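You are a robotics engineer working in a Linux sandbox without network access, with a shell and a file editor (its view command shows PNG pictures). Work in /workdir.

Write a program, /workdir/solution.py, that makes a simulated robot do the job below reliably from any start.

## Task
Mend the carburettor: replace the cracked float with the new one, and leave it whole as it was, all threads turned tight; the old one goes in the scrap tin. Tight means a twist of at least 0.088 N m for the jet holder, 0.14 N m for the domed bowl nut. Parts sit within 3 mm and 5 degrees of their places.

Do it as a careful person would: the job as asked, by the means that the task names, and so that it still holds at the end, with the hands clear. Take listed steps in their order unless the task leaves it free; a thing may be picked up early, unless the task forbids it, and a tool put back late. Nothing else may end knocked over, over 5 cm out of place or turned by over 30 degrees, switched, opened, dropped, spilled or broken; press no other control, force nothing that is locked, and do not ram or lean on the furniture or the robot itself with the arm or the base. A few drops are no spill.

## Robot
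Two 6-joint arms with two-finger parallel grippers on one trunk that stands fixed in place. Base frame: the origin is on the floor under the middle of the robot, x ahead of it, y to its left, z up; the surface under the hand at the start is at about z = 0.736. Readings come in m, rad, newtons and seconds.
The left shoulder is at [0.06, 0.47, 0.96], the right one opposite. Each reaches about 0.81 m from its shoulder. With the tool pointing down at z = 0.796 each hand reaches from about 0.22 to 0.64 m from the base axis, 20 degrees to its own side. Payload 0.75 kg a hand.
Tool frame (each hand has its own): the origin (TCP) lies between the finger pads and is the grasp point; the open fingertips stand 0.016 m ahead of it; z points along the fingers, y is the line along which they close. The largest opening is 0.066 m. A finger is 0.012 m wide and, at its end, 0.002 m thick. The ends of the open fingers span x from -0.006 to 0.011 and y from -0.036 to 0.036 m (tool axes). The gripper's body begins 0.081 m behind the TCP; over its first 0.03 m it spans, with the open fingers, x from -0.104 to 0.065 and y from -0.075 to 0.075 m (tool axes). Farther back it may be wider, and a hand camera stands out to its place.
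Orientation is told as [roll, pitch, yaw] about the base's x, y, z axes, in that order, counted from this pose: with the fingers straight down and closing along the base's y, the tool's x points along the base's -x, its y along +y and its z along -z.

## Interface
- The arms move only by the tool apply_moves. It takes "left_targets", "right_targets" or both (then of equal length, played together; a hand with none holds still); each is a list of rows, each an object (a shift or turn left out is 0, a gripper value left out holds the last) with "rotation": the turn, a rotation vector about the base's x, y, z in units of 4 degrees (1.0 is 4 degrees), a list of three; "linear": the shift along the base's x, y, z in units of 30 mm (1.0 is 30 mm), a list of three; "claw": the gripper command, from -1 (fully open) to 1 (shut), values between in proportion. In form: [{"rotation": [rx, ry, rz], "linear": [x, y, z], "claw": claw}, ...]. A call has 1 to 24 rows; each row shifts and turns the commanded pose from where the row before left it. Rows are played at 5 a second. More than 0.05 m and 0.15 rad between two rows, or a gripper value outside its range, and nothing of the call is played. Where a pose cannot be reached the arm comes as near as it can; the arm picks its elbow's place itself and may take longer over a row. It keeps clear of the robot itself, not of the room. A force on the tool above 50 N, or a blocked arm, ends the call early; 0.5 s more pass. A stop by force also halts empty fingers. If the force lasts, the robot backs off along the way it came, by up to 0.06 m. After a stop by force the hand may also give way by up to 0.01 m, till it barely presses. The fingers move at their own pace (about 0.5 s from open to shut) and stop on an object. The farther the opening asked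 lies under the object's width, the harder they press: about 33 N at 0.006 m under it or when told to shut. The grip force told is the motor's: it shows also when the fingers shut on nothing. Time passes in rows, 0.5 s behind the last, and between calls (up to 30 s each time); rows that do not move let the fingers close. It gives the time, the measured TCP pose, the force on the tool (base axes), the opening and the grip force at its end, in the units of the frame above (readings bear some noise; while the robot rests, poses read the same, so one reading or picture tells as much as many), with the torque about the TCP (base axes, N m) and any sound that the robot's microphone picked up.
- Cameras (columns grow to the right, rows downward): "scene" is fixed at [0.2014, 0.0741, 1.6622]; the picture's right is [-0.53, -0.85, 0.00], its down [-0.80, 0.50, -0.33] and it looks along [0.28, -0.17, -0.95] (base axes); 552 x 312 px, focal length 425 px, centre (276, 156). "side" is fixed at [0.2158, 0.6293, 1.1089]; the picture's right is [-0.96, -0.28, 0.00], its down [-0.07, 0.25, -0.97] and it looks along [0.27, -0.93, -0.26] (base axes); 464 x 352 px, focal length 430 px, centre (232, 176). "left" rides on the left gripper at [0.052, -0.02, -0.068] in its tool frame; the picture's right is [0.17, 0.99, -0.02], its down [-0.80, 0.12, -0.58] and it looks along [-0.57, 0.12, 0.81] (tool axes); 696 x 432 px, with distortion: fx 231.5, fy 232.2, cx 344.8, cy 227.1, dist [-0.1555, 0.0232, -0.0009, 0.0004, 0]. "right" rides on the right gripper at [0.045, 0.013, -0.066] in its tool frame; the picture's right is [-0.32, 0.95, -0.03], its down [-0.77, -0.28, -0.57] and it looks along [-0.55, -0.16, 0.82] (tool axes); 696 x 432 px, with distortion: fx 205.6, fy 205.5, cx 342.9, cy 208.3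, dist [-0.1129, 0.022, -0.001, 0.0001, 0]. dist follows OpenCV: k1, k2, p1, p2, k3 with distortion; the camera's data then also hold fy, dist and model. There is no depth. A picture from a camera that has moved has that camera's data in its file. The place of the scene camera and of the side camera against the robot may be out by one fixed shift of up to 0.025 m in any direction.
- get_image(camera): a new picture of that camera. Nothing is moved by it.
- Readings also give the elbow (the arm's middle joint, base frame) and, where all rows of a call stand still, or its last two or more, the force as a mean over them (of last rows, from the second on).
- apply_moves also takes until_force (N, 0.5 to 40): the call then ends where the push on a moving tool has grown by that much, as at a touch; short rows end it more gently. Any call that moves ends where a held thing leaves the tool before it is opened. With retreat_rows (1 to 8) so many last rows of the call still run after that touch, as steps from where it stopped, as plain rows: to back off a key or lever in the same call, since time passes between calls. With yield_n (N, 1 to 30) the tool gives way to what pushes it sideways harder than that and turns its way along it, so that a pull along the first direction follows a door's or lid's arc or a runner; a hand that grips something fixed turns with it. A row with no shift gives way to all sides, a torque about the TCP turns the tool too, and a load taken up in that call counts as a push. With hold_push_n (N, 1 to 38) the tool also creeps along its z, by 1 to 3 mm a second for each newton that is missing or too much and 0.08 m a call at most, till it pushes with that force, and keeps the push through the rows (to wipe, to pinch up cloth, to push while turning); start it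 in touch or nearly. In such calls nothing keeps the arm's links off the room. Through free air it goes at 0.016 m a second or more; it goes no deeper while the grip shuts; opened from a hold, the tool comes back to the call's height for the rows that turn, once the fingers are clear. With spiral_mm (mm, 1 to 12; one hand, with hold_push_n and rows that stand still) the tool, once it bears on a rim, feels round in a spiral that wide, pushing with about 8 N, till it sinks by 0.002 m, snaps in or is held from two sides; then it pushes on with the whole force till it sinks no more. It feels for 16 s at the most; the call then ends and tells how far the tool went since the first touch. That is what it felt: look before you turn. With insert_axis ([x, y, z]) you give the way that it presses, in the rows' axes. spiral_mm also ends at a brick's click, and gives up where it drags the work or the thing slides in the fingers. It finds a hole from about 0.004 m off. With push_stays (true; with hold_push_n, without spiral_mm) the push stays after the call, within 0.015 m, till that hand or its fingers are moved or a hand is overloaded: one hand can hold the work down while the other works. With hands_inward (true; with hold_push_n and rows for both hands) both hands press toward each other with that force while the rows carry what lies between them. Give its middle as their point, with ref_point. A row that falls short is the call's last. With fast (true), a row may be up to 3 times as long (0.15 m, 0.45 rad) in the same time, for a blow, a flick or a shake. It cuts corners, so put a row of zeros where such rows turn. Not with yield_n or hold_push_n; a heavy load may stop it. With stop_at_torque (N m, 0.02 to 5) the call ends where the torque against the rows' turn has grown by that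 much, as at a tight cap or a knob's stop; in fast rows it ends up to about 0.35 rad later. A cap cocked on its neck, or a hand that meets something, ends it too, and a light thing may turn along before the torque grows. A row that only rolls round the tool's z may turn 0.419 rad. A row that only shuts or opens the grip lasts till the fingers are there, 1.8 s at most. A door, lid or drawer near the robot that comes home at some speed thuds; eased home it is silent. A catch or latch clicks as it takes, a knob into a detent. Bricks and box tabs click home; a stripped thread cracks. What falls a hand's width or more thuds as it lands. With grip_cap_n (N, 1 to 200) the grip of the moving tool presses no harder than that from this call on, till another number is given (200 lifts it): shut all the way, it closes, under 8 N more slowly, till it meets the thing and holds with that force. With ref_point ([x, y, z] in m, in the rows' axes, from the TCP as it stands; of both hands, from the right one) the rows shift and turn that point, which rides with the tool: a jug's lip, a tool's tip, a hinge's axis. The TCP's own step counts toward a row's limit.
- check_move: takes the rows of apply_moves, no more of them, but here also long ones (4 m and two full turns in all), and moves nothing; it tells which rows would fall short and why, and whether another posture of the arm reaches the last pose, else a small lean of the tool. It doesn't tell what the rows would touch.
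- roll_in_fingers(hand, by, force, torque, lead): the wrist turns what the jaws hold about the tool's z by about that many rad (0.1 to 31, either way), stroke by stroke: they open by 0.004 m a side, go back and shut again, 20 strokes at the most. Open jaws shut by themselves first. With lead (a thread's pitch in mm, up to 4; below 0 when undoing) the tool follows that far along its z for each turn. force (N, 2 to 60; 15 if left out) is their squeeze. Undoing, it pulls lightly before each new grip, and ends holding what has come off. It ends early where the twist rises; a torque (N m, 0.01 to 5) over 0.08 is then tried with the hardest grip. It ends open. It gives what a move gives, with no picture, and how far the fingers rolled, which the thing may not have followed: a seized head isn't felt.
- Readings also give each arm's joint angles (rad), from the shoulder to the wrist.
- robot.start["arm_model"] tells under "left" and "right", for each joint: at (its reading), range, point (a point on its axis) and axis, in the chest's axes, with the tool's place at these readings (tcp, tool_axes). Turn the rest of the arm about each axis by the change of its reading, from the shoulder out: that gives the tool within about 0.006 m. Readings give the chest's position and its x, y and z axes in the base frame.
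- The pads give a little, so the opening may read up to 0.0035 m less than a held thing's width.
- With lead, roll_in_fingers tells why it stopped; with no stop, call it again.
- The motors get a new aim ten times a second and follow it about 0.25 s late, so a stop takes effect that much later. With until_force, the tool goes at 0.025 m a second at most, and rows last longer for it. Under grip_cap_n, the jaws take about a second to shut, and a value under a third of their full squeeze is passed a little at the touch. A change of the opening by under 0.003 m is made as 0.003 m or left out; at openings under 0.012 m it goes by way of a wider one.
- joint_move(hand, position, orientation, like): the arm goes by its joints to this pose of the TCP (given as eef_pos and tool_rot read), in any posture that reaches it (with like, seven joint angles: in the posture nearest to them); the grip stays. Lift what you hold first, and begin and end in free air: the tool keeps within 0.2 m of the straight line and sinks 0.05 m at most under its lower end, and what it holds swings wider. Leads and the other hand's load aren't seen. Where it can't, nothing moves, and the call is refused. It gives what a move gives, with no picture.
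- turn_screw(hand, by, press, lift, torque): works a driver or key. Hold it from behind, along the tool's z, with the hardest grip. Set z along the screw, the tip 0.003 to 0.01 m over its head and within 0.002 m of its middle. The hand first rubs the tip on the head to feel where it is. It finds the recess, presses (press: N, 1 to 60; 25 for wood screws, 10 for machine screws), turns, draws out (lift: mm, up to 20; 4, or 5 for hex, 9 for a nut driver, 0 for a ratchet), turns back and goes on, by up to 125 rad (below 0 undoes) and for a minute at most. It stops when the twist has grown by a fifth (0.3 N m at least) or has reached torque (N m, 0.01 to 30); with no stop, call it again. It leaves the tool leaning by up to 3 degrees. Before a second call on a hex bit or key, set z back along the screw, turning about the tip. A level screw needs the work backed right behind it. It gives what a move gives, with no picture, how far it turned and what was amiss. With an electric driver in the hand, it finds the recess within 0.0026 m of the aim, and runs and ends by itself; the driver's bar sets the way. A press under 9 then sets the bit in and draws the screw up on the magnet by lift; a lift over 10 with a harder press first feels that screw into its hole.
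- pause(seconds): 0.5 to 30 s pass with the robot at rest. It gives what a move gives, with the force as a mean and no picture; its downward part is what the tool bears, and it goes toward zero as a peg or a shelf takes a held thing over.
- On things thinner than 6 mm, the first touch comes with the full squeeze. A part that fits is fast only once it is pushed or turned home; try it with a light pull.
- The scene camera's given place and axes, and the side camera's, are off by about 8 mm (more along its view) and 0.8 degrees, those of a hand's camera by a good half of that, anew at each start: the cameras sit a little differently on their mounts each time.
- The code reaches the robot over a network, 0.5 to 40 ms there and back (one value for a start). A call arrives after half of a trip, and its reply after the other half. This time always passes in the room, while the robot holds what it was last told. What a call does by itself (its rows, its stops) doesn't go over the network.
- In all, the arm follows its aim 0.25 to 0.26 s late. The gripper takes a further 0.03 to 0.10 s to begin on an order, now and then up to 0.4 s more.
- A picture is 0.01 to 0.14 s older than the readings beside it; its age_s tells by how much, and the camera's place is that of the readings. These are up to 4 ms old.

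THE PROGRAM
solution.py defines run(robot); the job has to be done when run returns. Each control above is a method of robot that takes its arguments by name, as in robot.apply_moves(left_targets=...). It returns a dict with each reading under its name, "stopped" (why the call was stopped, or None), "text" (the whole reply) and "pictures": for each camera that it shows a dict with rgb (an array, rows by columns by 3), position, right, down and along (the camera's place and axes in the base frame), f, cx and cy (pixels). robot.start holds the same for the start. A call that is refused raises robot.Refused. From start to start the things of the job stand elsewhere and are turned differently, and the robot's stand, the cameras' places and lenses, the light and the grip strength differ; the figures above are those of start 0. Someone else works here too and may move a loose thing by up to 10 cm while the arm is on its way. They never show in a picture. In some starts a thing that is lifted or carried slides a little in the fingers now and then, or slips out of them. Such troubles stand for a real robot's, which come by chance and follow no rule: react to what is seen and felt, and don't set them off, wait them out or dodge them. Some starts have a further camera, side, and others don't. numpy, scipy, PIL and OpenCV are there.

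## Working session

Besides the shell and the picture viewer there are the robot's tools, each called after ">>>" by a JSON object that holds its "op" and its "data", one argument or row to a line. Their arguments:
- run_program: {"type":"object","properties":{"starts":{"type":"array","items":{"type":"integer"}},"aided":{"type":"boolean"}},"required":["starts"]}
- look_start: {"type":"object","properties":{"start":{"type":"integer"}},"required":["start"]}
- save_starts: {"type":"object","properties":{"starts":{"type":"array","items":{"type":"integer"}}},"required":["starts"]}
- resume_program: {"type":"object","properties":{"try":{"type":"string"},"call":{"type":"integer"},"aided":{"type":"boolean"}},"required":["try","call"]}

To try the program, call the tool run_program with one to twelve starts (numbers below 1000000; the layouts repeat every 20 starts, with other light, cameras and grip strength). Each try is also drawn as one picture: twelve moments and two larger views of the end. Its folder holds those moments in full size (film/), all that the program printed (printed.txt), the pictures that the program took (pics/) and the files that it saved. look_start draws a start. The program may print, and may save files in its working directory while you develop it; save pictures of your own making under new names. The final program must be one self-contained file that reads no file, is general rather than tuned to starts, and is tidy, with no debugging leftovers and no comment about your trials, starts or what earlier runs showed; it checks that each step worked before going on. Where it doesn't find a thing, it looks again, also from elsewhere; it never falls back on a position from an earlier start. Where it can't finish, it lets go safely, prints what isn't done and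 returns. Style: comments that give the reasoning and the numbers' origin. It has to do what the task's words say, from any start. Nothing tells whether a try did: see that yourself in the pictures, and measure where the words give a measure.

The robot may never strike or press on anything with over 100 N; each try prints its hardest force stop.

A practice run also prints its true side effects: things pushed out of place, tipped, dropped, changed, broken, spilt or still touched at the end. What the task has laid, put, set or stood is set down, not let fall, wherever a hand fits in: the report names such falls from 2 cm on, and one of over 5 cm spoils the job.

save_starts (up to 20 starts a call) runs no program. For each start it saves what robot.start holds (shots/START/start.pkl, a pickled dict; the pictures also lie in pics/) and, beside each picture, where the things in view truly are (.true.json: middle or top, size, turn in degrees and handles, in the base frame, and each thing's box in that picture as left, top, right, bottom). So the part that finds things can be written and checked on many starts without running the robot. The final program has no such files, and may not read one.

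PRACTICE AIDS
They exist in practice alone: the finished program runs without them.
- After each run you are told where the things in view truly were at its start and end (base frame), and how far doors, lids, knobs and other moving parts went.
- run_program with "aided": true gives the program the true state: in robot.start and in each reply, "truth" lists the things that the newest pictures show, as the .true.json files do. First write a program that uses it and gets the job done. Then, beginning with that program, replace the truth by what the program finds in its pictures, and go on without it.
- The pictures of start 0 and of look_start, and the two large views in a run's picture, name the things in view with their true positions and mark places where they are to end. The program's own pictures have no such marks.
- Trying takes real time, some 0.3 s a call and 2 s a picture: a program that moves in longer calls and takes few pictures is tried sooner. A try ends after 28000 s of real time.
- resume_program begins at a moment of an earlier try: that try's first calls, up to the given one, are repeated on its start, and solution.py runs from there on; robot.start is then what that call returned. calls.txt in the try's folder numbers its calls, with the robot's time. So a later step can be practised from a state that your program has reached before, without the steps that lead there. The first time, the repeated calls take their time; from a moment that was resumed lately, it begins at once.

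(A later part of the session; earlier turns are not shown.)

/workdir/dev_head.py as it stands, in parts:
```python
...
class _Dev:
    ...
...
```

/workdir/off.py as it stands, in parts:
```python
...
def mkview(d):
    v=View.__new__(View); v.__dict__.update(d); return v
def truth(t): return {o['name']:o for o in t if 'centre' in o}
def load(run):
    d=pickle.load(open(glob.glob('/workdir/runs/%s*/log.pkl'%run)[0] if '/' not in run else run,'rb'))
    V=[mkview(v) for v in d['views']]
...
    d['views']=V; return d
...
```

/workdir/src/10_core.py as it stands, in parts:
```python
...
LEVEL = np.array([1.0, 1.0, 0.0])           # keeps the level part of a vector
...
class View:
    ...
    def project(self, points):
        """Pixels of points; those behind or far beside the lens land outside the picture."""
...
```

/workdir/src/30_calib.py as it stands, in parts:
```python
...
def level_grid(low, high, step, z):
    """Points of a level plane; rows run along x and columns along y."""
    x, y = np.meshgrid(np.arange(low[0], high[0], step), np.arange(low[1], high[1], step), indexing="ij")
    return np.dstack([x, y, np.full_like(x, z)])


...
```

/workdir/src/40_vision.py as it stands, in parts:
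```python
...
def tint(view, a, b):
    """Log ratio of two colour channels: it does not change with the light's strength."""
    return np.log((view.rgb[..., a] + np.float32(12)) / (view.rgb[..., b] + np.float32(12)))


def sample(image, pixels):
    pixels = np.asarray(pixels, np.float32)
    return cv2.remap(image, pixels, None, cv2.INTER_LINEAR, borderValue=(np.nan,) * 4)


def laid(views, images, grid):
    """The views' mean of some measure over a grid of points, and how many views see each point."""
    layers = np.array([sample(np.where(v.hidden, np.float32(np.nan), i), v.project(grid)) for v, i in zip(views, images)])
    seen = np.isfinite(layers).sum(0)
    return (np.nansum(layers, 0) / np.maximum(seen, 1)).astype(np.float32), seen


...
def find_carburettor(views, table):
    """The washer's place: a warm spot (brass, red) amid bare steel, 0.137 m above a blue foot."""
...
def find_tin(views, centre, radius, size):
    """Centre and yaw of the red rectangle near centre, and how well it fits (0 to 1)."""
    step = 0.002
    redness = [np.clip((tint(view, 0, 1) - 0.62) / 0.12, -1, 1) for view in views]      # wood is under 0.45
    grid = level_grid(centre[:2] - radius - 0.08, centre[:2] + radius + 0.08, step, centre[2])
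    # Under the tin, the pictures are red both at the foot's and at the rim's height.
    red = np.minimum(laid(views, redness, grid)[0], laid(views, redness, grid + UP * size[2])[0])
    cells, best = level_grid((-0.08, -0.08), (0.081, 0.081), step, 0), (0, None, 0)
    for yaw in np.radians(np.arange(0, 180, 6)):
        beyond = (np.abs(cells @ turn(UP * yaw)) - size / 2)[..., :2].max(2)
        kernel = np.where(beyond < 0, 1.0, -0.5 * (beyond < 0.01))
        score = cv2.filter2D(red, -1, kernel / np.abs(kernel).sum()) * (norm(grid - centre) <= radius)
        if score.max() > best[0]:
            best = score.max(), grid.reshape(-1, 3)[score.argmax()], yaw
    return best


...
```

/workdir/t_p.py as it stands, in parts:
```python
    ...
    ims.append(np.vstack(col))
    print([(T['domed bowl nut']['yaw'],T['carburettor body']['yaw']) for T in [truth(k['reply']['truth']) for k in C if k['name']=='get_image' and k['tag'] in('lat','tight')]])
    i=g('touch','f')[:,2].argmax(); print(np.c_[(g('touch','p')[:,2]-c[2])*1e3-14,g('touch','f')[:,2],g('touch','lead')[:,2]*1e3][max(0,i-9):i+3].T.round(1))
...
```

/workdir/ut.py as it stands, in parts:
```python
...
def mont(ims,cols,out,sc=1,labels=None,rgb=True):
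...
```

```bash
cd /workdir && cat src/50_parts.py src/60_job.py
```

```text
# ---------------------------------------------------------------- the carburettor's parts

# Sizes in mm at full scale, measured in the hand cameras; heights count from the carburettor's foot.
# The whole set is some percent larger or smaller at each start: the washer's height tells the factor.
WASHER_MIDDLE, STUD_TOP, NUT_TOP = 136.5, 146, 153
TIN_SIZE, TIN_FLOOR, BOARD_TOP = (105, 95, 25), 4, 8

# A rim is (stacked rings as (radius, height), the quality that falls off outward, the arc that is used).
ALL, NEAR, FAR = (-1, 1), (-0.2, 1), (-1, 0.15)
GASKET = [([(29.7, 84)], "dark", NEAR), ([(25.7, 85), (25, 90)], "light", NEAR)]
STUD_RINGS = [(3, 138), (3, 145), (2.2, 146)]
FLOAT_RINGS = [(22, 0), (22.6, 1.5), (22.6, 15.5), (22, 17)]
BAFFLE_RINGS = [(18.8, 0), (18.8, 2.5)]
BOWL_RINGS = [(28.4, 0), (28, 38), (25.7, 44), (21, 48), (12, 50)]

# seat: height of the underside when fitted. width: across the gripped faces. hold: fingertips above the
# underside. squeeze: N. turns: of its 1 mm thread till it is free. torque: N m, the task's least figure.
PARTS = {
    "domed nut": dict(seat=138, height=15, radius=8, width=14, hold=3, squeeze=20, turns=5.8, torque=0.14,
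                      rims=[([(7.5, 0), (7.5, 8), (6.3, 10.5), (4.8, 13), (2.2, 15)], "brass", ALL)]),
    "washer": dict(seat=135, height=3, radius=10.4, width=20.8, hold=0, squeeze=10,
                   rims=[([(10.3, 0), (10.3, 3)], "red", ALL)]),
    "bowl": dict(seat=85, height=50, radius=28.5, width=56, hold=16, squeeze=20,
                 rims=[(BOWL_RINGS, "any", ALL)]),
    "jet holder": dict(seat=117.5, height=9.3, radius=9.6, width=16.8, hold=3.5, squeeze=20, turns=4.3, torque=0.088,
                       rims=[([(8.8, 0), (8.8, 9.3)], "brass", ALL), ([(5, 9.3)], "dark", ALL)]),
    "baffle": dict(seat=107.5, height=10, radius=18.8, width=15.5, hold=4.5, squeeze=20,
                   rims=[(BAFFLE_RINGS, "any", ALL), (BAFFLE_RINGS, "grey", ALL)]),
    "cracked float": dict(seat=88.5, height=17, radius=22.6, width=45.2, hold=8, squeeze=8,
                          rims=[(FLOAT_RINGS, "any", ALL), ([(8.2, 17)], "dark", ALL)]),
    "new float": dict(seat=88.5, height=17, radius=22.6, width=45.2, hold=8, squeeze=8,
                      rims=[(FLOAT_RINGS[2:], "light", ALL), ([(8.2, 17)], "dark", ALL)]),
}


def scaled(rims, mm):
    return [(np.array(rings) * mm, quality, facing) for rings, quality, facing in rims]


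class Part:
    """A part in metres; place is the middle of its underside, and on tells what it rests on."""

    def __init__(self, name, mm, seat, height, radius, width, hold, squeeze, rims, turns=0, torque=0):
        self.name, self.squeeze, self.turns, self.torque, self.rims = name, squeeze, turns, torque, scaled(rims, mm)
        self.seat, self.height, self.radius, self.width, self.hold = np.array([seat, height, radius, width, hold]) * mm
        self.opening = min(self.width + 0.014, FULL_OPENING)
        self.place, self.on, self.spin = None, "stud", 0.0
# ---------------------------------------------------------------- the job

# Fingertip poses for the survey of the right arm (mirrored for the left), all over 4 cm above the tallest part:
# x, y, z, yaw, and the tilts away from the shoulder and across. Varied tilts and yaws bring out the offsets.
SURVEY = [(.34, -.56, .95, -.4, .1, -.1), (.36, -.42, .95, .3, 0, 0), (.42, -.34, .97, .5, .25, 0),
          (.28, -.30, .94, 0, 0, .2), (.36, -.25, .94, -.9, 0, 0), (.42, -.20, .95, .2, 0, -.2),
          (.34, -.18, .94, 1.4, 0, 0), (.34, -.16, .95, 2.4, 0, 0), (.30, -.14, .99, .8, -.2, 0),
          (.40, -.08, .96, 0, .3, 0), (.28, -.04, .95, -.6, 0, 0), (.33, 0, .96, .5, .3, .15),
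          (.30, .06, .97, -.1, .45, -.15)]
SIXTH = np.pi / 3           # a hexagon's period
PITCH = 0.001               # of both threads


class Job:
    def __init__(self, robot):
        self.arms = [Arm(robot, "right"), Arm(robot, "left")]
        self.working = None

    # ------------------------------------------------------------ getting to know the scene

    def stand_by(self, arm):
        place = arm.kin.shoulder * [1, 1.06, 0] + [0.24, 0, 0.99]
        arm.jump(place, arm.attitude(place))

    def scan(self, arm):
        mirror, views = 1 if arm.side == "right" else -1, []
        for x, y, z, yaw, lean, sway in SURVEY:
            place = np.array([x, y * mirror, z])
            outward = unit((place - arm.kin.shoulder) * LEVEL)
            tilt = turn(lean * np.cross(outward, UP) + sway * mirror * outward)
            arm.glide(place, tilt @ turn(UP * yaw * mirror) @ FINGERS_DOWN, pace=0.03, rest=4)
            views.append(arm.look())
        self.stand_by(arm)
        return views

    def survey(self):
        DEV.mark("survey")  #dev
        for arm in self.arms:
            self.stand_by(arm)
        views, washers = {}, {}
        for arm in self.arms:
            views[arm] = self.scan(arm)
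            calibrate(arm, views[arm])
            score, washers[arm] = find_carburettor(views[arm], arm.table)
            DEV.note(arm.side, "carb", float(score), washers[arm] * 1e3, arm.table, arm.offsets * 1e3)  #dev
            if score < 0.3:
                raise Trouble("the carburettor was not found")
        self.main = arm = min(self.arms, key=lambda a: norm((washers[a] - a.kin.shoulder) * LEVEL))
        # Each arm's own picture of the room is off by some mm; shift the other's onto the main arm's.
        self.table = arm.table
        for other in self.arms:
            shift = np.r_[(washers[arm] - washers[other])[:2], arm.table - other.table]
            other.kin.move(shift)
            other.take(other.reply)
            for view in views[other]:
                view.C = view.C + shift
        self.spots, self.room = bare_table(views[arm], self.table)
        self.mm = (washers[arm][2] - self.table) / WASHER_MIDDLE
        self.foot = np.r_[washers[arm][:2], self.table]
        close = self.walk_round(arm)
        for _ in range(2):
            middle = self.foot + UP * WASHER_MIDDLE * self.mm
            middle, share = fit(close, scaled([([(10.3, -1.5), (10.3, 1.5)], "red", (-0.6, 1))], self.mm), middle,
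                                [0.005, 0.005, 0.01, 0.0005], reach=0.005)
            self.mm, self.foot = (middle[2] - self.table) / WASHER_MIDDLE, np.r_[middle[:2], self.table]
        DEV.note("main", arm.side, "foot", self.foot * 1e3, "scale", self.mm * 1e3, "share", share)  #dev
        if share < 0.5 or not 0.00085 < self.mm < 0.00115:
            raise Trouble("the washer was not recognised")
        self.parts = {name: Part(name, self.mm, **sizes) for name, sizes in PARTS.items()}
        score, self.tin, self.tin_yaw = max((find_tin(seen, self.foot, 0.35, np.array(TIN_SIZE) * self.mm)
                                             for seen in views.values()), key=lambda found: found[0])
        DEV.note("tin", float(score), self.tin * 1e3, self.tin_yaw)  #dev
        new = self.parts["new float"]
        places, scores = max((search(seen[::2], new.rims, np.array([0.38, self.foot[1], self.table + BOARD_TOP * self.mm]),
                                     0.36, 0.003) for seen in views.values()), key=lambda found: found[1].max())
        new.place, new.on = places[scores.argmax()], "table"
        DEV.note("float", scores.max(), scores[norm(places - new.place) > 0.02].max(), new.place * 1e3)  #dev

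    def walk_round(self, arm):
        """Three pictures of the carburettor, a third of a turn apart, so that one-sided errors cancel."""
        views = []
        for spin in (2.1, -2.1, 0.0):
            self.travel(arm, self.foot + UP * (NUT_TOP * self.mm + 0.018), arm.attitude(self.foot, spin), FULL_OPENING)
            views.append(arm.look())
        return views

    def landmark(self):
        """The rims by which the body is known in its present state."""
        if self.parts["bowl"].on != "stud":
            return scaled(GASKET, self.mm)
        if self.parts["domed nut"].on == "stud":
            return [(rings + [0, self.parts["domed nut"].seat], *rest) for rings, *rest in self.parts["domed nut"].rims]
        return scaled([(STUD_RINGS, "not red" if self.parts["washer"].on == "stud" else "brass", FAR)], self.mm)

    def locate_body(self, arm):
        views = self.walk_round(arm)
        places, scores = search(views, self.landmark(), self.foot, 0.015)
        foot, share = fit(views, self.landmark(), places[scores.argmax()], [0.003, 0.003, 0.002, 0.0003], 0.002)
        DEV.note("body", (foot - self.foot) * 1e3, scores.max(), share)  #dev
        if scores.max() < 0.4:
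            raise Trouble("the carburettor is no longer where it stood")
        self.foot[:2] = foot[:2]

    # ------------------------------------------------------------ moving about

    def travel(self, arm, place, R, opening=None):
        """Go to a pose by way of a level that is above everything, and come to rest there."""
        if self.working not in (None, arm):
            self.working.glide(self.overhead(self.working, self.working.p, self.working.R), self.working.R)
            self.stand_by(self.working)
        self.working = arm
        if norm((place - arm.p) * LEVEL) > 0.012:
            for waypoint, axes in ((arm.p, arm.R), (place, R)):
                waypoint = self.overhead(arm, waypoint, axes)
                arm.glide(waypoint, axes)
                arm.settle(waypoint, axes, 0.006)
        arm.glide(place, R, pace=0.012)
        arm.settle(place, R, 0.002, 0.004)
        arm.steady(opening=opening)

    def overhead(self, arm, place, R):
        """The point on the travelling level over a place, drawn in as far as the arm's reach asks."""
        point = np.r_[place[:2], self.table + NUT_TOP * self.mm + 0.03]
        for _ in range(20):
            q = arm.posture(point, R)
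            if q is not None and q[2] > 0.45:
                break
            point = point - 0.003 * unit((point - arm.kin.shoulder) * LEVEL)
        return point

    def clearance(self, place, R, opening, but):
        """Least gap between the hand, with its fingertips at a place, and what stands about."""
        hand = [corner for corners in finger_solids(opening) for corner in corners]
        hand += list(itertools.product(np.linspace(-0.104, 0.065, 9), np.linspace(-0.075, 0.075, 8), (-0.081, -0.12, -0.16)))
        hand = place + (np.array(hand) - UP * TIP) @ R.T
        posts = [(self.foot, 0.075, 0.09), (self.foot, 0.03, 0.155)] * (norm((place - self.foot) * LEVEL) > 0.01)
        posts += [(self.tin, 0.068, 0.025)] * (norm((place - self.tin) * LEVEL) > 0.03)
        posts += [(p.place, p.radius, p.height) for p in self.parts.values() if p.on == "table" and p is not but]
        return min((np.maximum(norm((hand - at) * LEVEL) - radius, hand[:, 2] - at[2] - height).min()
                    for at, radius, height in posts), default=1.0)

    def stance(self, arm, part, place, lean):
        """The cost and the spin of the best way for this arm to hold a part at a place with this lean."""
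        best = (np.inf, 0.0)
        for spin in (0, 0.3, -0.3, 0.6, -0.6) + (() if lean else (1, -1, 1.5, -1.5, 2, -2, 2.6, -2.6)):
            R = arm.attitude(place, spin, lean)
            high = np.r_[place[:2], self.table + STUD_TOP * self.mm + 0.012 + part.hold]
            q = arm.kin.posture(high - R[:, 2] * TIP, R)
            gap = self.clearance(place + UP * part.hold, R, part.opening, part)
            if q is not None and arm.kin.allows(q) and q[2] > 0.25 and gap > 0.002:
                cost = lean + 0.1 * abs(spin) + 2 * max(0.75 - q[2], 0) + 30 * max(0.015 - gap, 0)
                best = min(best, (cost, spin))
        return best

    def route(self, part, start, end, arms):
        """The cheapest (cost, arm, lean) that serves both ends; only stout round parts bear a leaning grip."""
        leans = np.radians(np.arange(0, 41, 5)) if part.width > 0.04 else [0.0]
        return min(((self.stance(arm, part, start, lean)[0] + self.stance(arm, part, end, lean)[0], arm, lean)
                    for arm in arms for lean in leans), key=lambda way: way[0])

    def free_spots(self, part):
        """Places on the bare table with room for this part and the open fingers round it."""
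        need = max(part.radius, part.opening / 2) + 0.025
        free = (self.room > need) & (norm((self.spots - self.foot) * LEVEL) > 0.1 + need)
        free &= norm((self.spots - self.tin) * LEVEL) > 0.07 + need
        for other in self.parts.values():
            if other.on == "table" and other is not part:
                free &= norm((self.spots - other.place) * LEVEL) > need + other.radius + max(other.height, part.height)
        return self.spots[free]

    def parking_spot(self, arm, part, lean):
        """A free spot at easy reach (0.42 m from the shoulder), near the carburettor but clear of the leaflet."""
        spots = self.free_spots(part)
        cost = (np.abs(norm((spots - arm.kin.shoulder) * LEVEL) - 0.42) + 0.3 * norm(spots - self.foot)
                + 3 * np.maximum(0.19 - norm(spots - self.foot), 0) + 2 * np.maximum(spots[:, 0] - self.foot[0] - 0.06, 0))
        for spot in spots[np.argsort(cost)][:60]:
            if self.stance(arm, part, spot, lean)[0] < lean + 0.3:
                return spot
        raise Trouble("there is no free place for the %s" % part.name)

    # ------------------------------------------------------------ taking and setting down

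    def seat(self, part):
        return self.foot + UP * part.seat

    def grasp(self, arm, part, R):
        """Close on a part from just above it. A part too thin to aim for is taken with the fingertips resting."""
        goal = part.place + UP * part.hold
        for _ in range(4):
            arm.release(part.opening if part.hold else part.width + 0.008)
            if part.hold:
                if not arm.creep(goal, R):
                    arm.bear(0, R)
                arm.settle(np.r_[goal[:2], max(goal[2], arm.p[2] - 0.001)], R)
                arm.steady()
            else:
                arm.creep(goal - 0.008 * UP, R, step=0.0015)
                arm.bear(4, R)
            DEV.st(arm, goal, "pre-grip")  #dev
            if arm.p[2] < goal[2] + 0.003 and norm((arm.p - goal) * LEVEL) < 0.002:
                arm.grip(part.squeeze)
                DEV.st(arm, goal, "gripped")  #dev
                if -0.0035 < arm.width - part.width < 0.003:
                    arm.carry(part)
                    DEV.snap(arm)  #dev
                    return
                arm.release(part.opening)
            arm.creep(part.place + UP * (part.height + 0.008), R, step=0.003)
        raise Trouble("the %s could not be gripped" % part.name)

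    def let_go(self, arm, part, R):
        """Take the pressure off, open, and rise clear."""
        arm.bear(1, R)
        part.place = arm.p.copy()
        arm.release(part.opening - 0.004 * (part.on == "tin"))
        DEV.st(arm, part.place, "released")  #dev
        top = self.table + STUD_TOP * self.mm if part.on == "stud" else part.place[2] + part.height
        arm.creep(np.r_[arm.p[:2], max(top, part.place[2] + part.height) + 0.008], R, step=0.004, limit=8)

    def set_down(self, arm, part, place, R, on="table"):
        DEV.mark("set " + part.name)  #dev
        self.travel(arm, place + UP * (0.035 if on == "tin" else 0.02), R)
        DEV.snap(arm)  #dev
        if arm.creep(place - 0.012 * UP, R):
            raise Trouble("nothing took the %s's weight" % part.name)
        DEV.st(arm, place, "down")  #dev
        part.on = on
        self.let_go(arm, part, R)
        DEV.snap(arm)  #dev

    def park(self, arm, part, lean):
        spot = self.parking_spot(arm, part, lean)
        part.spin = self.stance(arm, part, spot, lean)[1]
        self.set_down(arm, part, spot, arm.attitude(spot, part.spin, lean))

    def pick_up(self, arm, part, lean):
        DEV.mark("pick " + part.name)  #dev
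        level = self.table + (BOARD_TOP * self.mm if part.name == "new float" else 0)
        for _ in range(4):
            R = arm.attitude(part.place, self.stance(arm, part, part.place, lean)[1], lean)
            self.travel(arm, part.place + UP * (part.height + 0.015), R, FULL_OPENING)
            view = arm.look()
            places, scores = search([view], part.rims, np.r_[part.place[:2], level], 0.12)
            place, share = fit([view], part.rims, places[scores.argmax()], [0.003, 0.003, 1e-5, 0.0004])
            moved = (place - part.place) * LEVEL
            DEV.note("seen", moved * 1e3, scores.max(), share)  #dev
            if scores.max() < 0.5:
                raise Trouble("the %s was not found" % part.name)
            part.place = part.place + moved
            if norm(moved) < 0.006:
                break
        self.grasp(arm, part, R)
        arm.creep(arm.p + 0.01 * UP, R, step=0.004, limit=8)
        part.on = "hand"
        DEV.snap(arm)  #dev

    # ------------------------------------------------------------ on and off the stud

    def draw_off(self, arm, part, R):
        above = self.foot + UP * (STUD_TOP * self.mm + 0.008)
        free = arm.creep(above, R, step=0.003, limit=4.5)
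        DEV.st(arm, above, "drawn", free)  #dev
        DEV.snap(arm)  #dev
        return free

    def take_off(self, arm, part, lean):
        DEV.mark("take " + part.name)  #dev
        R = arm.attitude(self.foot, 0.0, lean)
        part.place = self.seat(part)
        self.travel(arm, self.foot + UP * (NUT_TOP * self.mm + 0.012), R, part.opening)
        if part.turns:
            self.unscrew(arm, part)
        else:
            self.grasp(arm, part, R)
            if not self.draw_off(arm, part, R):
                raise Trouble("the %s sticks on the stud" % part.name)
        part.on = "hand"

    def feel_for_hole(self, arm, centre, R):
        """Slide round in widening circles, bearing down with 5 N, till the part sinks."""
        top = arm.p[2]
        for radius, count in ((0.0, 2), (0.0012, 8), (0.0024, 12), (0.0036, 16)):
            for offset in circles([(radius, 0)], count):
                ease = np.clip(0.5 * (arm.force[2] - 5) / arm.STIFFNESS, -0.001, 0.003)
                arm.nudge(0.8 * (centre + offset - arm.p) * LEVEL + ease * UP, R)
                if arm.p[2] < top - 0.0013:
                    DEV.st(arm, centre, "sank", radius)  #dev
                    return True
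        return False

    def thread_on(self, arm, part, R):
        """Lower the held part over the stud till it rests on its seat, or a nut on its thread."""
        goal = self.seat(part) + UP * part.turns * PITCH * 0.95
        line = goal - 0.008 * UP
        for _ in range(4):
            arm.creep(line, R, step=0.002)
            DEV.st(arm, goal, "contact")  #dev
            DEV.snap(arm)  #dev
            if arm.p[2] < goal[2] + (0.0012 if part.turns else 0.0025):
                return True
            if not self.feel_for_hole(arm, line, R):
                return False
            line[:2] = arm.p[:2]
        return False

    def put_on(self, arm, part, lean):
        DEV.mark("put " + part.name)  #dev
        R = arm.attitude(self.foot, 0.0, lean)
        self.travel(arm, self.foot + UP * (STUD_TOP * self.mm + 0.014), R)
        DEV.snap(arm)  #dev
        if not self.thread_on(arm, part, R):
            DEV.st(arm, self.seat(part), "NOT ON")  #dev
        part.on = "stud"
        if part.turns:
            self.screw_down(arm, part)
        else:
            self.let_go(arm, part, R)

    # ------------------------------------------------------------ threads

    def upright(self, arm):
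        return turn(np.cross(arm.R[:, 2], -UP)) @ arm.R

    def regrip(self, arm, part, end, height, squeeze):
        """Open, roll by whole sixths toward one end (+1, -1) of the wrist's range, centre and grip again."""
        arm.release(part.opening + 0.004)
        arm.roll(end * SIXTH * np.floor((2.95 - end * arm.aim[5]) / SIXTH), fast=True)
        goal = self.seat(part) + UP * (part.hold + height)
        arm.settle(goal, self.upright(arm), 0.0008)
        arm.steady()
        arm.grip(squeeze)
        DEV.st(arm, goal, "regrip")  #dev

    def face_flats(self, arm, part):
        """Feel the hexagon's width at three angles and turn the fingers to where it is least."""
        widths = []
        for _ in range(3):
            arm.grip(10)
            widths.append(arm.width)
            arm.release(part.opening)
            arm.roll(SIXTH / 3)
        widest = np.angle(np.dot(widths, np.exp(2j * np.pi * np.arange(3) / 3))) / 6
        DEV.note("flats", np.array(widths) * 1e3, widest)  #dev
        arm.roll(widest - SIXTH / 2)

    def unscrew(self, arm, part):
        R = self.upright(arm)
        arm.creep(self.seat(part) + UP * part.hold, R)
        arm.steady()
        self.face_flats(arm, part)
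        turns = 0.0
        while turns < part.turns + 5:
            risen = min(turns, part.turns * 0.95) * PITCH
            self.regrip(arm, part, 1, risen, part.squeeze if turns else 33)
            # Bearing down keeps the loose body from turning along while the thread breaks free.
            arm.bear(3 if turns else 8, self.upright(arm))
            before = arm.q[5]
            arm.roll(-SIXTH * np.floor((2.95 + arm.aim[5]) / SIXTH))
            turns += (before - arm.q[5]) / (2 * np.pi)
            DEV.st(arm, self.seat(part), "undone", turns)  #dev
            if turns > part.turns + 0.6:
                part.place = self.seat(part) + UP * part.turns * 0.95 * PITCH
                arm.carry(part)
                DEV.snap(arm)  #dev
                if self.draw_off(arm, part, self.upright(arm)):
                    return
                arm.bear(0, self.upright(arm))
        raise Trouble("the %s does not come off" % part.name)

    def screw_down(self, arm, part):
        turns, twists, start = 0.0, [], arm.tcp[2]
        arm.carry(None)
        while turns < part.turns + 3:
            arm.bear(5, self.upright(arm))
            phase = arm.aim[5]
            while arm.aim[5] < 2.95 - SIXTH / 4:
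                arm.roll(SIXTH / 4)
                turns += 1 / 24
                twists.append(arm.moment[2])
                if len(twists) > 6 and twists[-1] - np.median(twists[-30:]) > 0.085:
                    if self.tighten(arm, part, np.median(twists[-30:]), phase):
                        DEV.note("tight after", turns)  #dev
                        return
            DEV.st(arm, self.seat(part), "done up", turns, np.array(twists[-20:]).max())  #dev
            DEV.snap(arm)  #dev
            arm.bear(1, self.upright(arm))
            arm.release(part.opening)
            arm.roll(-((arm.aim[5] - phase + 0.01) % SIXTH) + 0.01)
            self.regrip(arm, part, -1, max(part.turns * 0.95 - turns, 0) * PITCH, part.squeeze)
        raise Trouble("the %s does not get tight" % part.name)

    def tighten(self, arm, part, idle, phase):
        twists = []
        for _ in range(3):
            arm.roll(0.015)
            twists.append(arm.moment[2] - idle)
        DEV.note("snug?", np.array(twists), idle)  #dev
        if np.mean(twists) < 0.07:
            return False
        arm.bear(1, self.upright(arm))
        self.regrip(arm, part, -1, 0.0, 33)
        arm.bear(10, self.upright(arm))
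        twists = []
        for _ in range(30):
            arm.roll(0.03)
            twists.append(arm.moment[2] - idle)
            if len(twists) >= 3 and np.mean(twists[-3:]) > part.torque + 0.07:
                break
        DEV.note("twists", np.array(twists))  #dev
        DEV.st(arm, self.seat(part), "tight")  #dev
        arm.roll(-0.02)
        self.let_go(arm, part, self.upright(arm))
        return True

    def touch_off(self, arm):
        """Touch the nut's top with shut fingers: that ties their length to the heights the camera measured."""
        top, R = self.foot + UP * NUT_TOP * self.mm, arm.attitude(self.foot)
        arm.play([], opening=0.0, rest=3, grip_cap_n=15)
        arm.settle(top + 0.012 * UP, R, 0.001, 0.004)
        if not arm.creep(top - 0.006 * UP, R, step=0.0015):
            DEV.st(arm, top, "touch")  #dev
            arm.tip += np.clip(arm.p[2] - top[2], -0.003, 0.003)
            arm.carry(None)
        arm.creep(top + 0.01 * UP, R, step=0.004)

    # ------------------------------------------------------------ the steps

    def remove(self, name):
        part, arm = self.parts[name], self.main
        if name != "domed nut":
            self.locate_body(arm)
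        lean = self.route(part, self.seat(part), self.seat(part), [arm])[2]
        self.take_off(arm, part, lean)
        self.park(arm, part, lean)

    def scrap(self, name):
        part = self.parts[name]
        self.locate_body(self.main)
        _, arm, lean = self.route(part, self.seat(part), self.tin, self.arms)
        DEV.note("route", arm.side, lean)  #dev
        self.align(arm, lean)
        self.take_off(arm, part, lean)
        for _ in range(3):
            R = arm.attitude(self.tin, self.stance(arm, part, self.tin, lean)[1], lean)
            self.travel(arm, self.overhead(arm, self.tin, R), R)
            score, tin, self.tin_yaw = find_tin([arm.look()], self.tin, 0.13, np.array(TIN_SIZE) * self.mm)
            DEV.note("tin", float(score), (tin - self.tin) * 1e3)  #dev
            moved, self.tin = norm(tin - self.tin), tin
            if moved < 0.012:
                break
        self.set_down(arm, part, self.tin + UP * TIN_FLOOR * self.mm, R, "tin")

    def align(self, arm, lean):
        """Shift the helping arm's frame so that it sees the carburettor where the main arm does."""
        self.travel(arm, self.foot + UP * (NUT_TOP * self.mm + 0.02), arm.attitude(self.foot, 0.0, lean),
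                    None if arm.load else FULL_OPENING)
        view = arm.look()
        places, scores = search([view], self.landmark(), self.foot, 0.02)
        foot, share = fit([view], self.landmark(), places[scores.argmax()], [0.003, 0.003, 1e-5, 0.0003], 0.002)
        DEV.note("align", (foot - self.foot) * 1e3, scores.max(), share)  #dev
        if arm is not self.main:
            arm.kin.move(self.foot - foot)
            arm.take(arm.reply)

    def refit(self, name):
        part = self.parts[name]
        self.locate_body(self.main)
        _, arm, lean = self.route(part, part.place, self.seat(part), self.arms if name == "new float" else [self.main])
        DEV.note("route", arm.side, lean)  #dev
        if arm is not self.main:
            self.align(arm, lean)
        self.pick_up(arm, part, lean)
        self.put_on(arm, part, lean)

    def steps(self):
        outer = ["domed nut", "washer", "bowl", "jet holder", "baffle"]
        return ([(self.remove, name) for name in outer] + [(self.scrap, "cracked float")]
                + [(self.refit, name) for name in ["new float"] + outer[::-1]])


def run(robot):
    job = Job(robot)
    job.survey()
    job.touch_off(job.main)
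    for n, (step, name) in enumerate(job.steps()):
        DEV.checkpoint(job, n)  #dev
        step(name)
    for arm in job.arms:
        arm.glide(job.overhead(arm, arm.p, arm.R), arm.R)
        job.stand_by(arm)
```

```bash
cd /workdir && cat build.py dev_head.py dev_tail.py off.py t_r.py ut.py calls.py
```

```text
import sys,glob,re
mode=sys.argv[1]
files=sorted(glob.glob('/workdir/src/*.py'))
s=''.join(open(f).read()+'\n' for f in files)
if mode=='final':
    s=''.join(l for l in s.splitlines(True) if not l.rstrip().endswith('#dev'))
    s=re.sub(r'\n{4,}','\n\n\n',s).rstrip()+'\n'; assert 'DEV' not in s
else:
    for f in sys.argv[2:]:
        if f.endswith('.py'): s+='\n'+open(f).read(); continue
        import pickle,base64,numpy as np
        run,key=(f.split(':')+['state'])[:2]
        d=pickle.load(open(glob.glob('/workdir/runs/%s*/log.pkl'%run)[0],'rb'))['data']; S=dict(d[key]); st=dict(d.get('start0',d['start']))
        st['pictures']={k:{**p,'rgb':np.zeros((2,2,3),np.uint8)} for k,p in st['pictures'].items()}; S['start']=st
        s+='\nSTATE=%r\n'%base64.b64encode(pickle.dumps(S))
    s=open('/workdir/dev_head.py').read()+s+open('/workdir/dev_tail.py').read()
compile(s,'s','exec'); open('/workdir/solution.py','w').write(s); print(len(s.splitlines()),'lines')
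import pickle as _pk, traceback as _tb, time as _time, base64 as _b64, zlib as _zl
class _Dev:
    def __init__(s): s.calls=[]; s.views=[]; s.notes=[]; s.data={}; s.tag=''
    def __getattr__(s,k): return lambda *a,**k:None
    def note(s,*a):
        import numpy as np
        with np.printoptions(suppress=True,precision=2,linewidth=200):
            s.notes.append('%4d '%len(s.calls)+' '.join(('%.4g'%x if isinstance(x,float) else str(x)) for x in a))
    def view(s,v,arm): v.call=len(s.calls); v.tag=s.tag; v.side=arm.side; v.p=arm.tcp; v.pt=arm.p; v.Rt=arm.R; v.width=arm.width; v.load=arm.load and arm.load.name; s.views.append(v)
    def snap(s,arm):
        if 'truth' not in s.data['start']: return
        arm.look(); T=[o for o in s.calls[-1]['reply'].get('truth',[]) if 'centre' in o]; key=s.tag.split()[-1]
        s.note('     T',*['%s %s y%.0f t%s'%(o['name'][-9:],[round(x*1e3) for x in o['centre']],o['yaw'],o.get('tilt')) for o in T if o['name'].endswith('body') or key in o['name'].replace('bowl nut','nut').replace('float bowl','bowl')])
    def st(s,a,c,*x):
        f1=lambda v,k=1,n=1:'['+' '.join('%.*f'%(n,x*k) for x in v)+']'
        s.note(*x,f1(a.p-c,1e3),'w%.1f'%(a.width*1e3),'F%.0f'%a.force[2],a.reply.get('sound',''))
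    def checkpoint(s,job,n):
        def flat(o): return {k:v for k,v in o.__dict__.items() if k not in('robot','kin','reply','load','arms','parts','main','working')}
        s.keep('cp%d'%n,_pk.loads(_pk.dumps(dict(n=n,job=flat(job),arms=[(flat(a),a.kin.origin) for a in job.arms],parts={k:flat(p) for k,p in job.parts.items()},main=job.arms.index(job.main),working=job.arms.index(job.working)))))
        s.note('CP',n)
    def mark(s,t): s.tag=t; s.note('==',t)
    def keep(s,k,v): s.data[k]=v
    def took(s,arm):
        if s.calls and hasattr(arm,"aim"): s.calls[-1].update(side=arm.side,p=arm.p,R=arm.R,q=arm.q,w=arm.width,g=arm.squeeze,f=arm.force,m=arm.moment,lead=arm.kin.pose(arm.aim)[0]-arm.kin.pose(arm.motors)[0],lag=arm.aim-arm.motors)
    def dump(s):
        import cv2
        V=[{**{k:x for k,x in v.__dict__.items() if k not in('rgb','hidden')},'hid':cv2.imencode('.png',v.hidden.astype('uint8'))[1],'png':cv2.imencode('.jpg',v.rgb,[cv2.IMWRITE_JPEG_QUALITY,98,cv2.IMWRITE_JPEG_SAMPLING_FACTOR,cv2.IMWRITE_JPEG_SAMPLING_FACTOR_444])[1]} for v in s.views]
        _pk.dump(dict(calls=s.calls,views=V,data=s.data),open('log.pkl','wb')); open('notes.txt','w').write('\n'.join(s.notes)+'\n')
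DEV=_Dev()
class _Robot:
    def __init__(s,r): s._r=r; s.start=r.start; s.Refused=r.Refused; DEV.keep('start',dict(r.start))
    def __getattr__(s,k):
        def f(**a):
            r=getattr(s._r,k)(**a)
            DEV.calls.append(dict(name=k,tag=DEV.tag,args={x:(len(y) if x.endswith('targets') else y) for x,y in a.items()},reply={x:y for x,y in r.items() if x!='pictures'}))
            return r
        return f

_run=run
def run(robot):
    try: _run(_Robot(robot))
    except Exception: DEV.note(_tb.format_exc()); print(_tb.format_exc()[-400:])
    finally: DEV.dump()
import glob,pickle,sys,time,types
src=''.join(open(f).read() for f in sorted(glob.glob('/workdir/src/*.py')))
class _D:
    def __getattr__(s,k): return lambda *a,**k:None
DEV=_D()
exec(compile(src,'SRC','exec'))
from ut import *
np.set_printoptions(suppress=True,linewidth=200,precision=2)
def mkview(d):
    v=View.__new__(View); v.__dict__.update(d); return v
def truth(t): return {o['name']:o for o in t if 'centre' in o}
def load(run):
    d=pickle.load(open(glob.glob('/workdir/runs/%s*/log.pkl'%run)[0] if '/' not in run else run,'rb'))
    V=[mkview(v) for v in d['views']]
    for v in V: v.rgb=cv2.imdecode(v.png,1); v.hidden=cv2.imdecode(v.hid,0)>0 if hasattr(v,'hid') else np.zeros(v.rgb.shape[:2],bool)
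    d['views']=V; return d
def crop(v,p,n=120,S=3):
    c=v.project(p); return cv2.resize(cv2.getRectSubPix(v.rgb,(n,n),tuple(map(float,np.clip(c,0,[695,431])))),None,fx=S,fy=S,interpolation=cv2.INTER_CUBIC)
import off; from off import *
ims=[]; off.DEV.keep=lambda k,v: ims.append(v*255)
for f in sorted(glob.glob('runs/006*/cal.pkl')):
    d=pickle.load(open(f,'rb')); T=truth(pickle.load(open(f.replace('cal','log'),'rb'))['start']['truth'])
    for side in ('right','left'):
        V=[mkview(v) for v in d[side]['views']][:12]; zt=d[side]['zt']
        for v in V: v.hidden=d[side]['fingers']
        s,c=find_carburettor(V,zt); mm=(c[2]-zt)/136.5; foot=np.r_[c[:2],zt]; off_=(c-T['red fibre washer']['centre'])*LEVEL
        t=time.time(); bare_table(V,zt); t1=time.time(); sc,tin,yaw=find_tin(V,foot,.35,np.array(TIN_SIZE)*mm); t2=time.time()
        P,S=search(V[::2],scaled(PARTS['new float']['rims'],mm),np.array([.38,c[1],zt+.008]),.36,.003); b=P[S.argmax()]
        print(f[14:16],side[0],'tin %.2f'%sc,((tin-off_-T['scrap tin']['centre'])[:2]*1e3).round(),round(np.degrees(yaw)-T['scrap tin']['yaw'])%180,'float %.2f/%.2f'%(S.max(),S[norm(P-b)>.02].max()),((b-off_-T['float']['centre'])[:2]*1e3).round(),'%.1f %.1f %.1f'%(t1-t,t2-t1,time.time()-t2))
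mont(ims,4,'/tmp/a.png',.45)
import cv2,numpy as np
def mont(ims,cols,out,sc=1,labels=None,rgb=True):
    o=[]
    for k,im in enumerate(ims):
        im=np.clip(im,0,255).astype(np.uint8)
        if im.ndim==2: im=np.dstack([im]*3)
        im=np.ascontiguousarray(im[:,:,::-1] if rgb else im)
        if sc!=1: im=cv2.resize(im,None,fx=sc,fy=sc,interpolation=cv2.INTER_CUBIC if sc>1 else cv2.INTER_AREA)
        if labels is not None: cv2.putText(im,str(labels[k]),(3,12),0,0.42,(0,255,255),1)
        o.append(im)
    H=max(i.shape[0] for i in o); W=max(i.shape[1] for i in o)
    M=np.zeros(((len(o)+cols-1)//cols*H,cols*W,3),np.uint8)
    for k,i in enumerate(o): M[k//cols*H:k//cols*H+i.shape[0],k%cols*W:k%cols*W+i.shape[1]]=i
    cv2.imwrite(out,M)
def plot(series,W=1300,H=200,title=''):
    im=np.full((H,W,3),255,np.uint8); S=[np.asarray(s,float) for s in series]
    lo=min(np.nanmin(s) for s in S); hi=max(np.nanmax(s) for s in S)+1e-9
    cols=[(0,0,0),(220,0,0),(0,150,0),(0,0,220),(200,120,0),(150,0,150)]
    for s,c in zip(S,cols):
        p=np.c_[50+np.arange(len(s))/max(1,len(s)-1)*(W-55),H-6-(s-lo)/(hi-lo)*(H-12)]
        cv2.polylines(im,[(p*16).astype(np.int32)],False,c,1,cv2.LINE_AA,4)
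    cv2.putText(im,'%.1f'%hi,(0,14),0,.4,(0,0,0)); cv2.putText(im,'%.1f'%lo,(0,H-4),0,.4,(0,0,0)); cv2.putText(im,title,(0,H//2),0,.4,(0,0,0)); im[-1]=180
    return im
from off import *
d=load(sys.argv[1]); a,b=int(sys.argv[2]),int(sys.argv[3]); ref=None
f1=lambda v,k=1,n=1:'['+' '.join('%.*f'%(n,x*k) for x in v)+']'
for i in range(a,min(b,len(d['calls'])),int(sys.argv[4]) if len(sys.argv)>4 else 1):
    k=d['calls'][i]
    if 'p' not in k: continue
    p=k['p']
    if ref is None: ref=p; print('ref',f1(ref,1e3))
    print(i+1,f1(p-ref,1e3),'t',f1(k['R'][:2,2],57.3),'r%.2f w%.1f g%.0f'%(k['q'][5],k['w']*1e3,k['g']),'F',f1(k['f']),'%.2f'%k['m'][2],f1(k['lead'],1e3,0) if 'lead' in k else '',(k['reply']['stopped'] or '')[30:60])
```

```bash
cd /workdir && cat > t_tin.py <<'E'
import off; from off import *
ims=[]
for f in sorted(glob.glob('runs/006*/cal.pkl')):
    d=pickle.load(open(f,'rb')); T=truth(pickle.load(open(f.replace('cal','log'),'rb'))['start']['truth'])
    for side in ('right','left'):
        V=[mkview(v) for v in d[side]['views']][:12]; zt=d[side]['zt']
        for v in V: v.hidden=d[side]['fingers']
        s,c=find_carburettor(V,zt); off_=(c-T['red fibre washer']['centre'])*LEVEL
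        tin=np.array(T['scrap tin']['centre'])+off_
        g=level_grid(tin[:2]-.12,tin[:2]+.12,.001,zt+.012)
        ims.append(np.dstack([laid(V,[v.rgb[...,k].astype(np.float32) for v in V],g)[0] for k in range(3)]))
        g=level_grid(tin[:2]-.03,tin[:2]+.03,.002,zt+.012)
        f1=lambda v: tint(v,0,1); f2=lambda v: tint(v,0,1)-tint(v,1,2)
        print(f[14:16],side[0],*['| tin %s wood %s'%(np.percentile(laid(V,[F(v) for v in V],g)[0],[10,50,90]),np.percentile(np.hstack([F(v)[~v.hidden][::50] for v in V]),[25,50,75])) for F in (f1,f2)])
mont(ims,6,'/tmp/a.png',.8)
E
python3 t_tin.py
```

```text
13 r | tin [0.7  0.8  0.86] wood [0.01 0.1  0.13] | tin [0.58 0.65 0.69] wood [-0.28 -0.2  -0.08]
13 l | tin [0.67 0.71 0.74] wood [-0.03  0.03  0.05] | tin [0.37 0.4  0.42] wood [-0.42 -0.37 -0.18]
17 r | tin [0.35 0.55 0.9 ] wood [0.01 0.17 0.23] | tin [0.13 0.36 0.9 ] wood [-0.09 -0.02  0.  ]
17 l | tin [0.56 0.61 0.71] wood [0.1  0.26 0.3 ] | tin [0.63 0.7  0.83] wood [0.06 0.11 0.14]
2/ r | tin [0.51 0.55 0.59] wood [0.   0.1  0.14] | tin [0.37 0.4  0.42] wood [-0.17 -0.14 -0.06]
2/ l | tin [0.57 0.61 0.64] wood [-0.01  0.1   0.12] | tin [0.35 0.37 0.39] wood [-0.23 -0.21 -0.12]
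21 r | tin [0.58 0.69 0.74] wood [0.06 0.14 0.17] | tin [0.53 0.68 0.74] wood [-0.08 -0.05 -0.01]
21 l | tin [0.69 0.74 0.78] wood [0.   0.07 0.09] | tin [0.74 0.8  0.84] wood [-0.11 -0.09 -0.06]
28 r | tin [0.44 0.5  0.55] wood [0.   0.05 0.11] | tin [0.3  0.35 0.39] wood [-0.1  -0.08 -0.05]
28 l | tin [0.61 0.67 0.71] wood [0.02 0.1  0.12] | tin [0.4  0.44 0.46] wood [-0.14 -0.11 -0.07]
35 r | tin [0.57 0.62 0.68] wood [0.01 0.06 0.08] | tin [0.52 0.57 0.62] wood [-0.34 -0.27 -0.1 ]
35 l | tin [0.79 0.85 0.89] wood [0.02 0.09 0.1 ] | tin [0.85 0.92 0.96] wood [-0.28 -0.24 -0.09]
38 r | tin [0.58 0.68 0.75] wood [0.01 0.05 0.21] | tin [0.41 0.46 0.51] wood [-0.04 -0.01  0.02]
38 l | tin [0.62 0.71 0.79] wood [0.   0.06 0.21] | tin [0.4  0.45 0.51] wood [-0.07 -0.02  0.01]
50 r | tin [0.63 0.7  0.77] wood [0.01 0.1  0.13] | tin [0.3  0.34 0.36] wood [-0.31 -0.18 -0.11]
50 l | tin [0.85 0.91 0.95] wood [0.12 0.21 0.23] | tin [0.67 0.72 0.75] wood [-0.09 -0.06  0.03]
```

View /tmp/a.png

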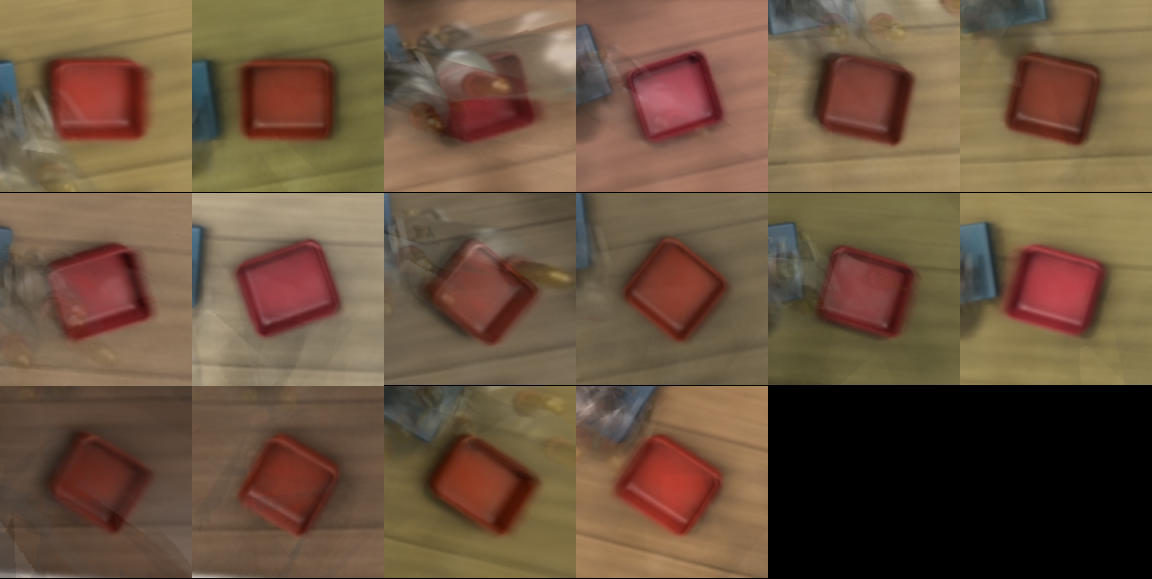

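```bash
cd /workdir && python3 - <<'E'
p='src/40_vision.py'; s=open(p).read()
s=s.replace('''    redness = [np.clip((tint(view, 0, 1) - 0.62) / 0.12, -1, 1) for view in views]      # wood is under 0.45
''','''    redness = [tint(view, 0, 1) for view in views]
    # Most of a picture is wood, and the tin's tint is 0.3 or more above the wood's.
    wood = np.percentile(np.hstack([red[~view.hidden][::20] for red, view in zip(redness, views)]), 65)
    redness = [np.clip((red - np.float32(wood + 0.2)) / 0.1, -1, 1) for red in redness]
''')
open(p,'w').write(s)
E
python3 t_r.py
```

```text
13 r tin 0.88 [2. 0.] 179 float 0.98/0.44 [-7.  2.] 0.2 0.5 2.0
13 l tin 0.91 [ 2. -2.] 179 float 0.94/0.48 [-8.  8.] 0.2 0.5 1.9
17 r tin 0.31 [2. 1.] 1 float 0.99/0.45 [-2. -2.] 0.2 0.5 2.0
17 l tin 0.66 [-2.  3.] 1 float 0.79/0.50 [-0.  4.] 0.2 0.5 1.9
2/ r tin 0.78 [ 0. -1.] 0 float 1.00/0.49 [-1.  3.] 0.1 0.5 1.9
2/ l tin 0.82 [ 2. -1.] 0 float 0.77/0.40 [-10.   6.] 0.1 0.5 1.9
21 r tin 0.53 [4. 0.] 1 float 1.00/0.43 [-1.  0.] 0.1 0.5 1.9
21 l tin 0.83 [-4.  0.] 1 float 0.56/0.40 [ 3. -3.] 0.1 0.5 1.9
28 r tin 0.50 [1. 0.] 177 float 1.00/0.49 [-7.  1.] 0.1 0.5 1.9
28 l tin 0.86 [-3.  2.] 93 float 0.97/0.44 [-2.  7.] 0.1 0.5 2.0
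35 r tin 0.76 [1. 1.] 178 float 1.00/0.44 [-3.  1.] 0.1 0.5 2.0
35 l tin 0.90 [-1. -1.] 178 float 0.49/0.48 [ -7. 145.] 0.2 0.5 2.0
38 r tin 0.65 [-4.  3.] 91 float 0.99/0.44 [-1.  5.] 0.1 0.5 2.0
38 l tin 0.72 [0. 3.] 1 float 0.53/0.39 [6. 5.] 0.2 0.5 2.0
50 r tin 0.83 [0. 2.] 3 float 1.00/0.46 [1. 0.] 0.1 0.5 2.0
50 l tin 0.81 [ 2. -2.] 3 float 0.62/0.43 [-2.  3.] 0.1 0.5 2.0
```

View /tmp/a.png

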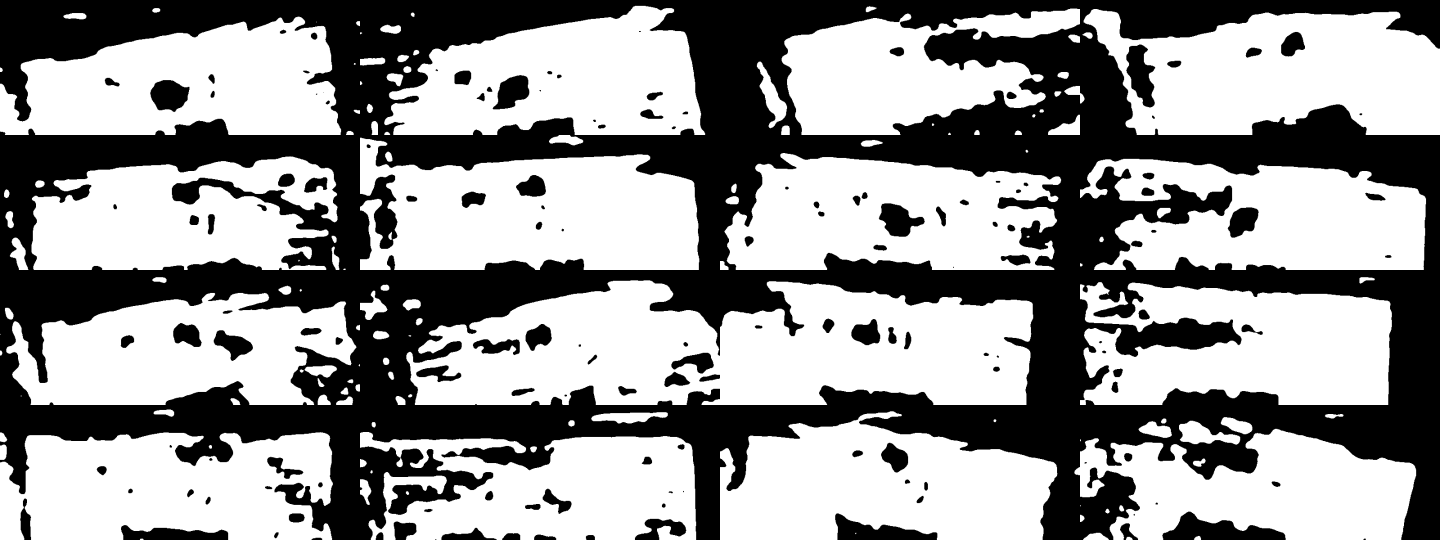

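```bash
cd /workdir && cat > t_bare.py <<'E'
import off; from off import *
import warnings; warnings.simplefilter('ignore')
ims=[]
for f in sorted(glob.glob('runs/006*/cal.pkl')):
    d=pickle.load(open(f,'rb')); T=truth(pickle.load(open(f.replace('cal','log'),'rb'))['start']['truth'])
    side='left' if T['carburettor body']['centre'][1]>0 else 'right'
    V=[mkview(v) for v in d[side]['views']][:12]; zt=d[side]['zt']
    for v in V: v.hidden=d[side]['fingers']
    g=level_grid((.1,-.6),(.7,.6),.002,zt)
    L=np.array([sample(np.where(v.hidden[...,None],np.float32(np.nan),v.rgb.astype(np.float32)),v.project(g)) for v in V])
    ims.append(np.nan_to_num(np.nanmedian(L,0)))
    print(f,side,{k:np.round(o['size'],3).tolist() for k,o in T.items() if 'board' in k or 'leaf' in k or 'body' in k})
mont(ims,2,'/tmp/a.png',1)
E
python3 t_bare.py
```

```text
runs/006_start13/cal.pkl right {'carburettor body': [0.108, 0.098, 0.145], 'carburettor parts board': [0.217, 0.167, 0.016]}
runs/006_start17/cal.pkl left {'carburettor body': [0.102, 0.093, 0.137], 'carburettor parts board': [0.205, 0.158, 0.015], 'carburettor leaflet': [0.42, 0.193, 0.265]}
runs/006_start2/cal.pkl right {'carburettor body': [0.107, 0.097, 0.143], 'carburettor parts board': [0.214, 0.165, 0.016]}
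runs/006_start21/cal.pkl right {'carburettor body': [0.11, 0.1, 0.147], 'carburettor parts board': [0.22, 0.17, 0.016]}
runs/006_start28/cal.pkl left {'carburettor body': [0.107, 0.097, 0.143], 'carburettor parts board': [0.214, 0.166, 0.016], 'carburettor leaflet': [0.42, 0.193, 0.265]}
runs/006_start35/cal.pkl right {'carburettor body': [0.105, 0.096, 0.14], 'carburettor parts board': [0.21, 0.162, 0.015]}
runs/006_start38/cal.pkl left {'carburettor body': [0.103, 0.094, 0.138], 'carburettor parts board': [0.206, 0.159, 0.015], 'carburettor leaflet': [0.42, 0.193, 0.265]}
runs/006_start50/cal.pkl right {'carburettor body': [0.105, 0.095, 0.14], 'carburettor parts board': [0.209, 0.162, 0.015], 'carburettor leaflet': [0.42, 0.193, 0.265]}
```

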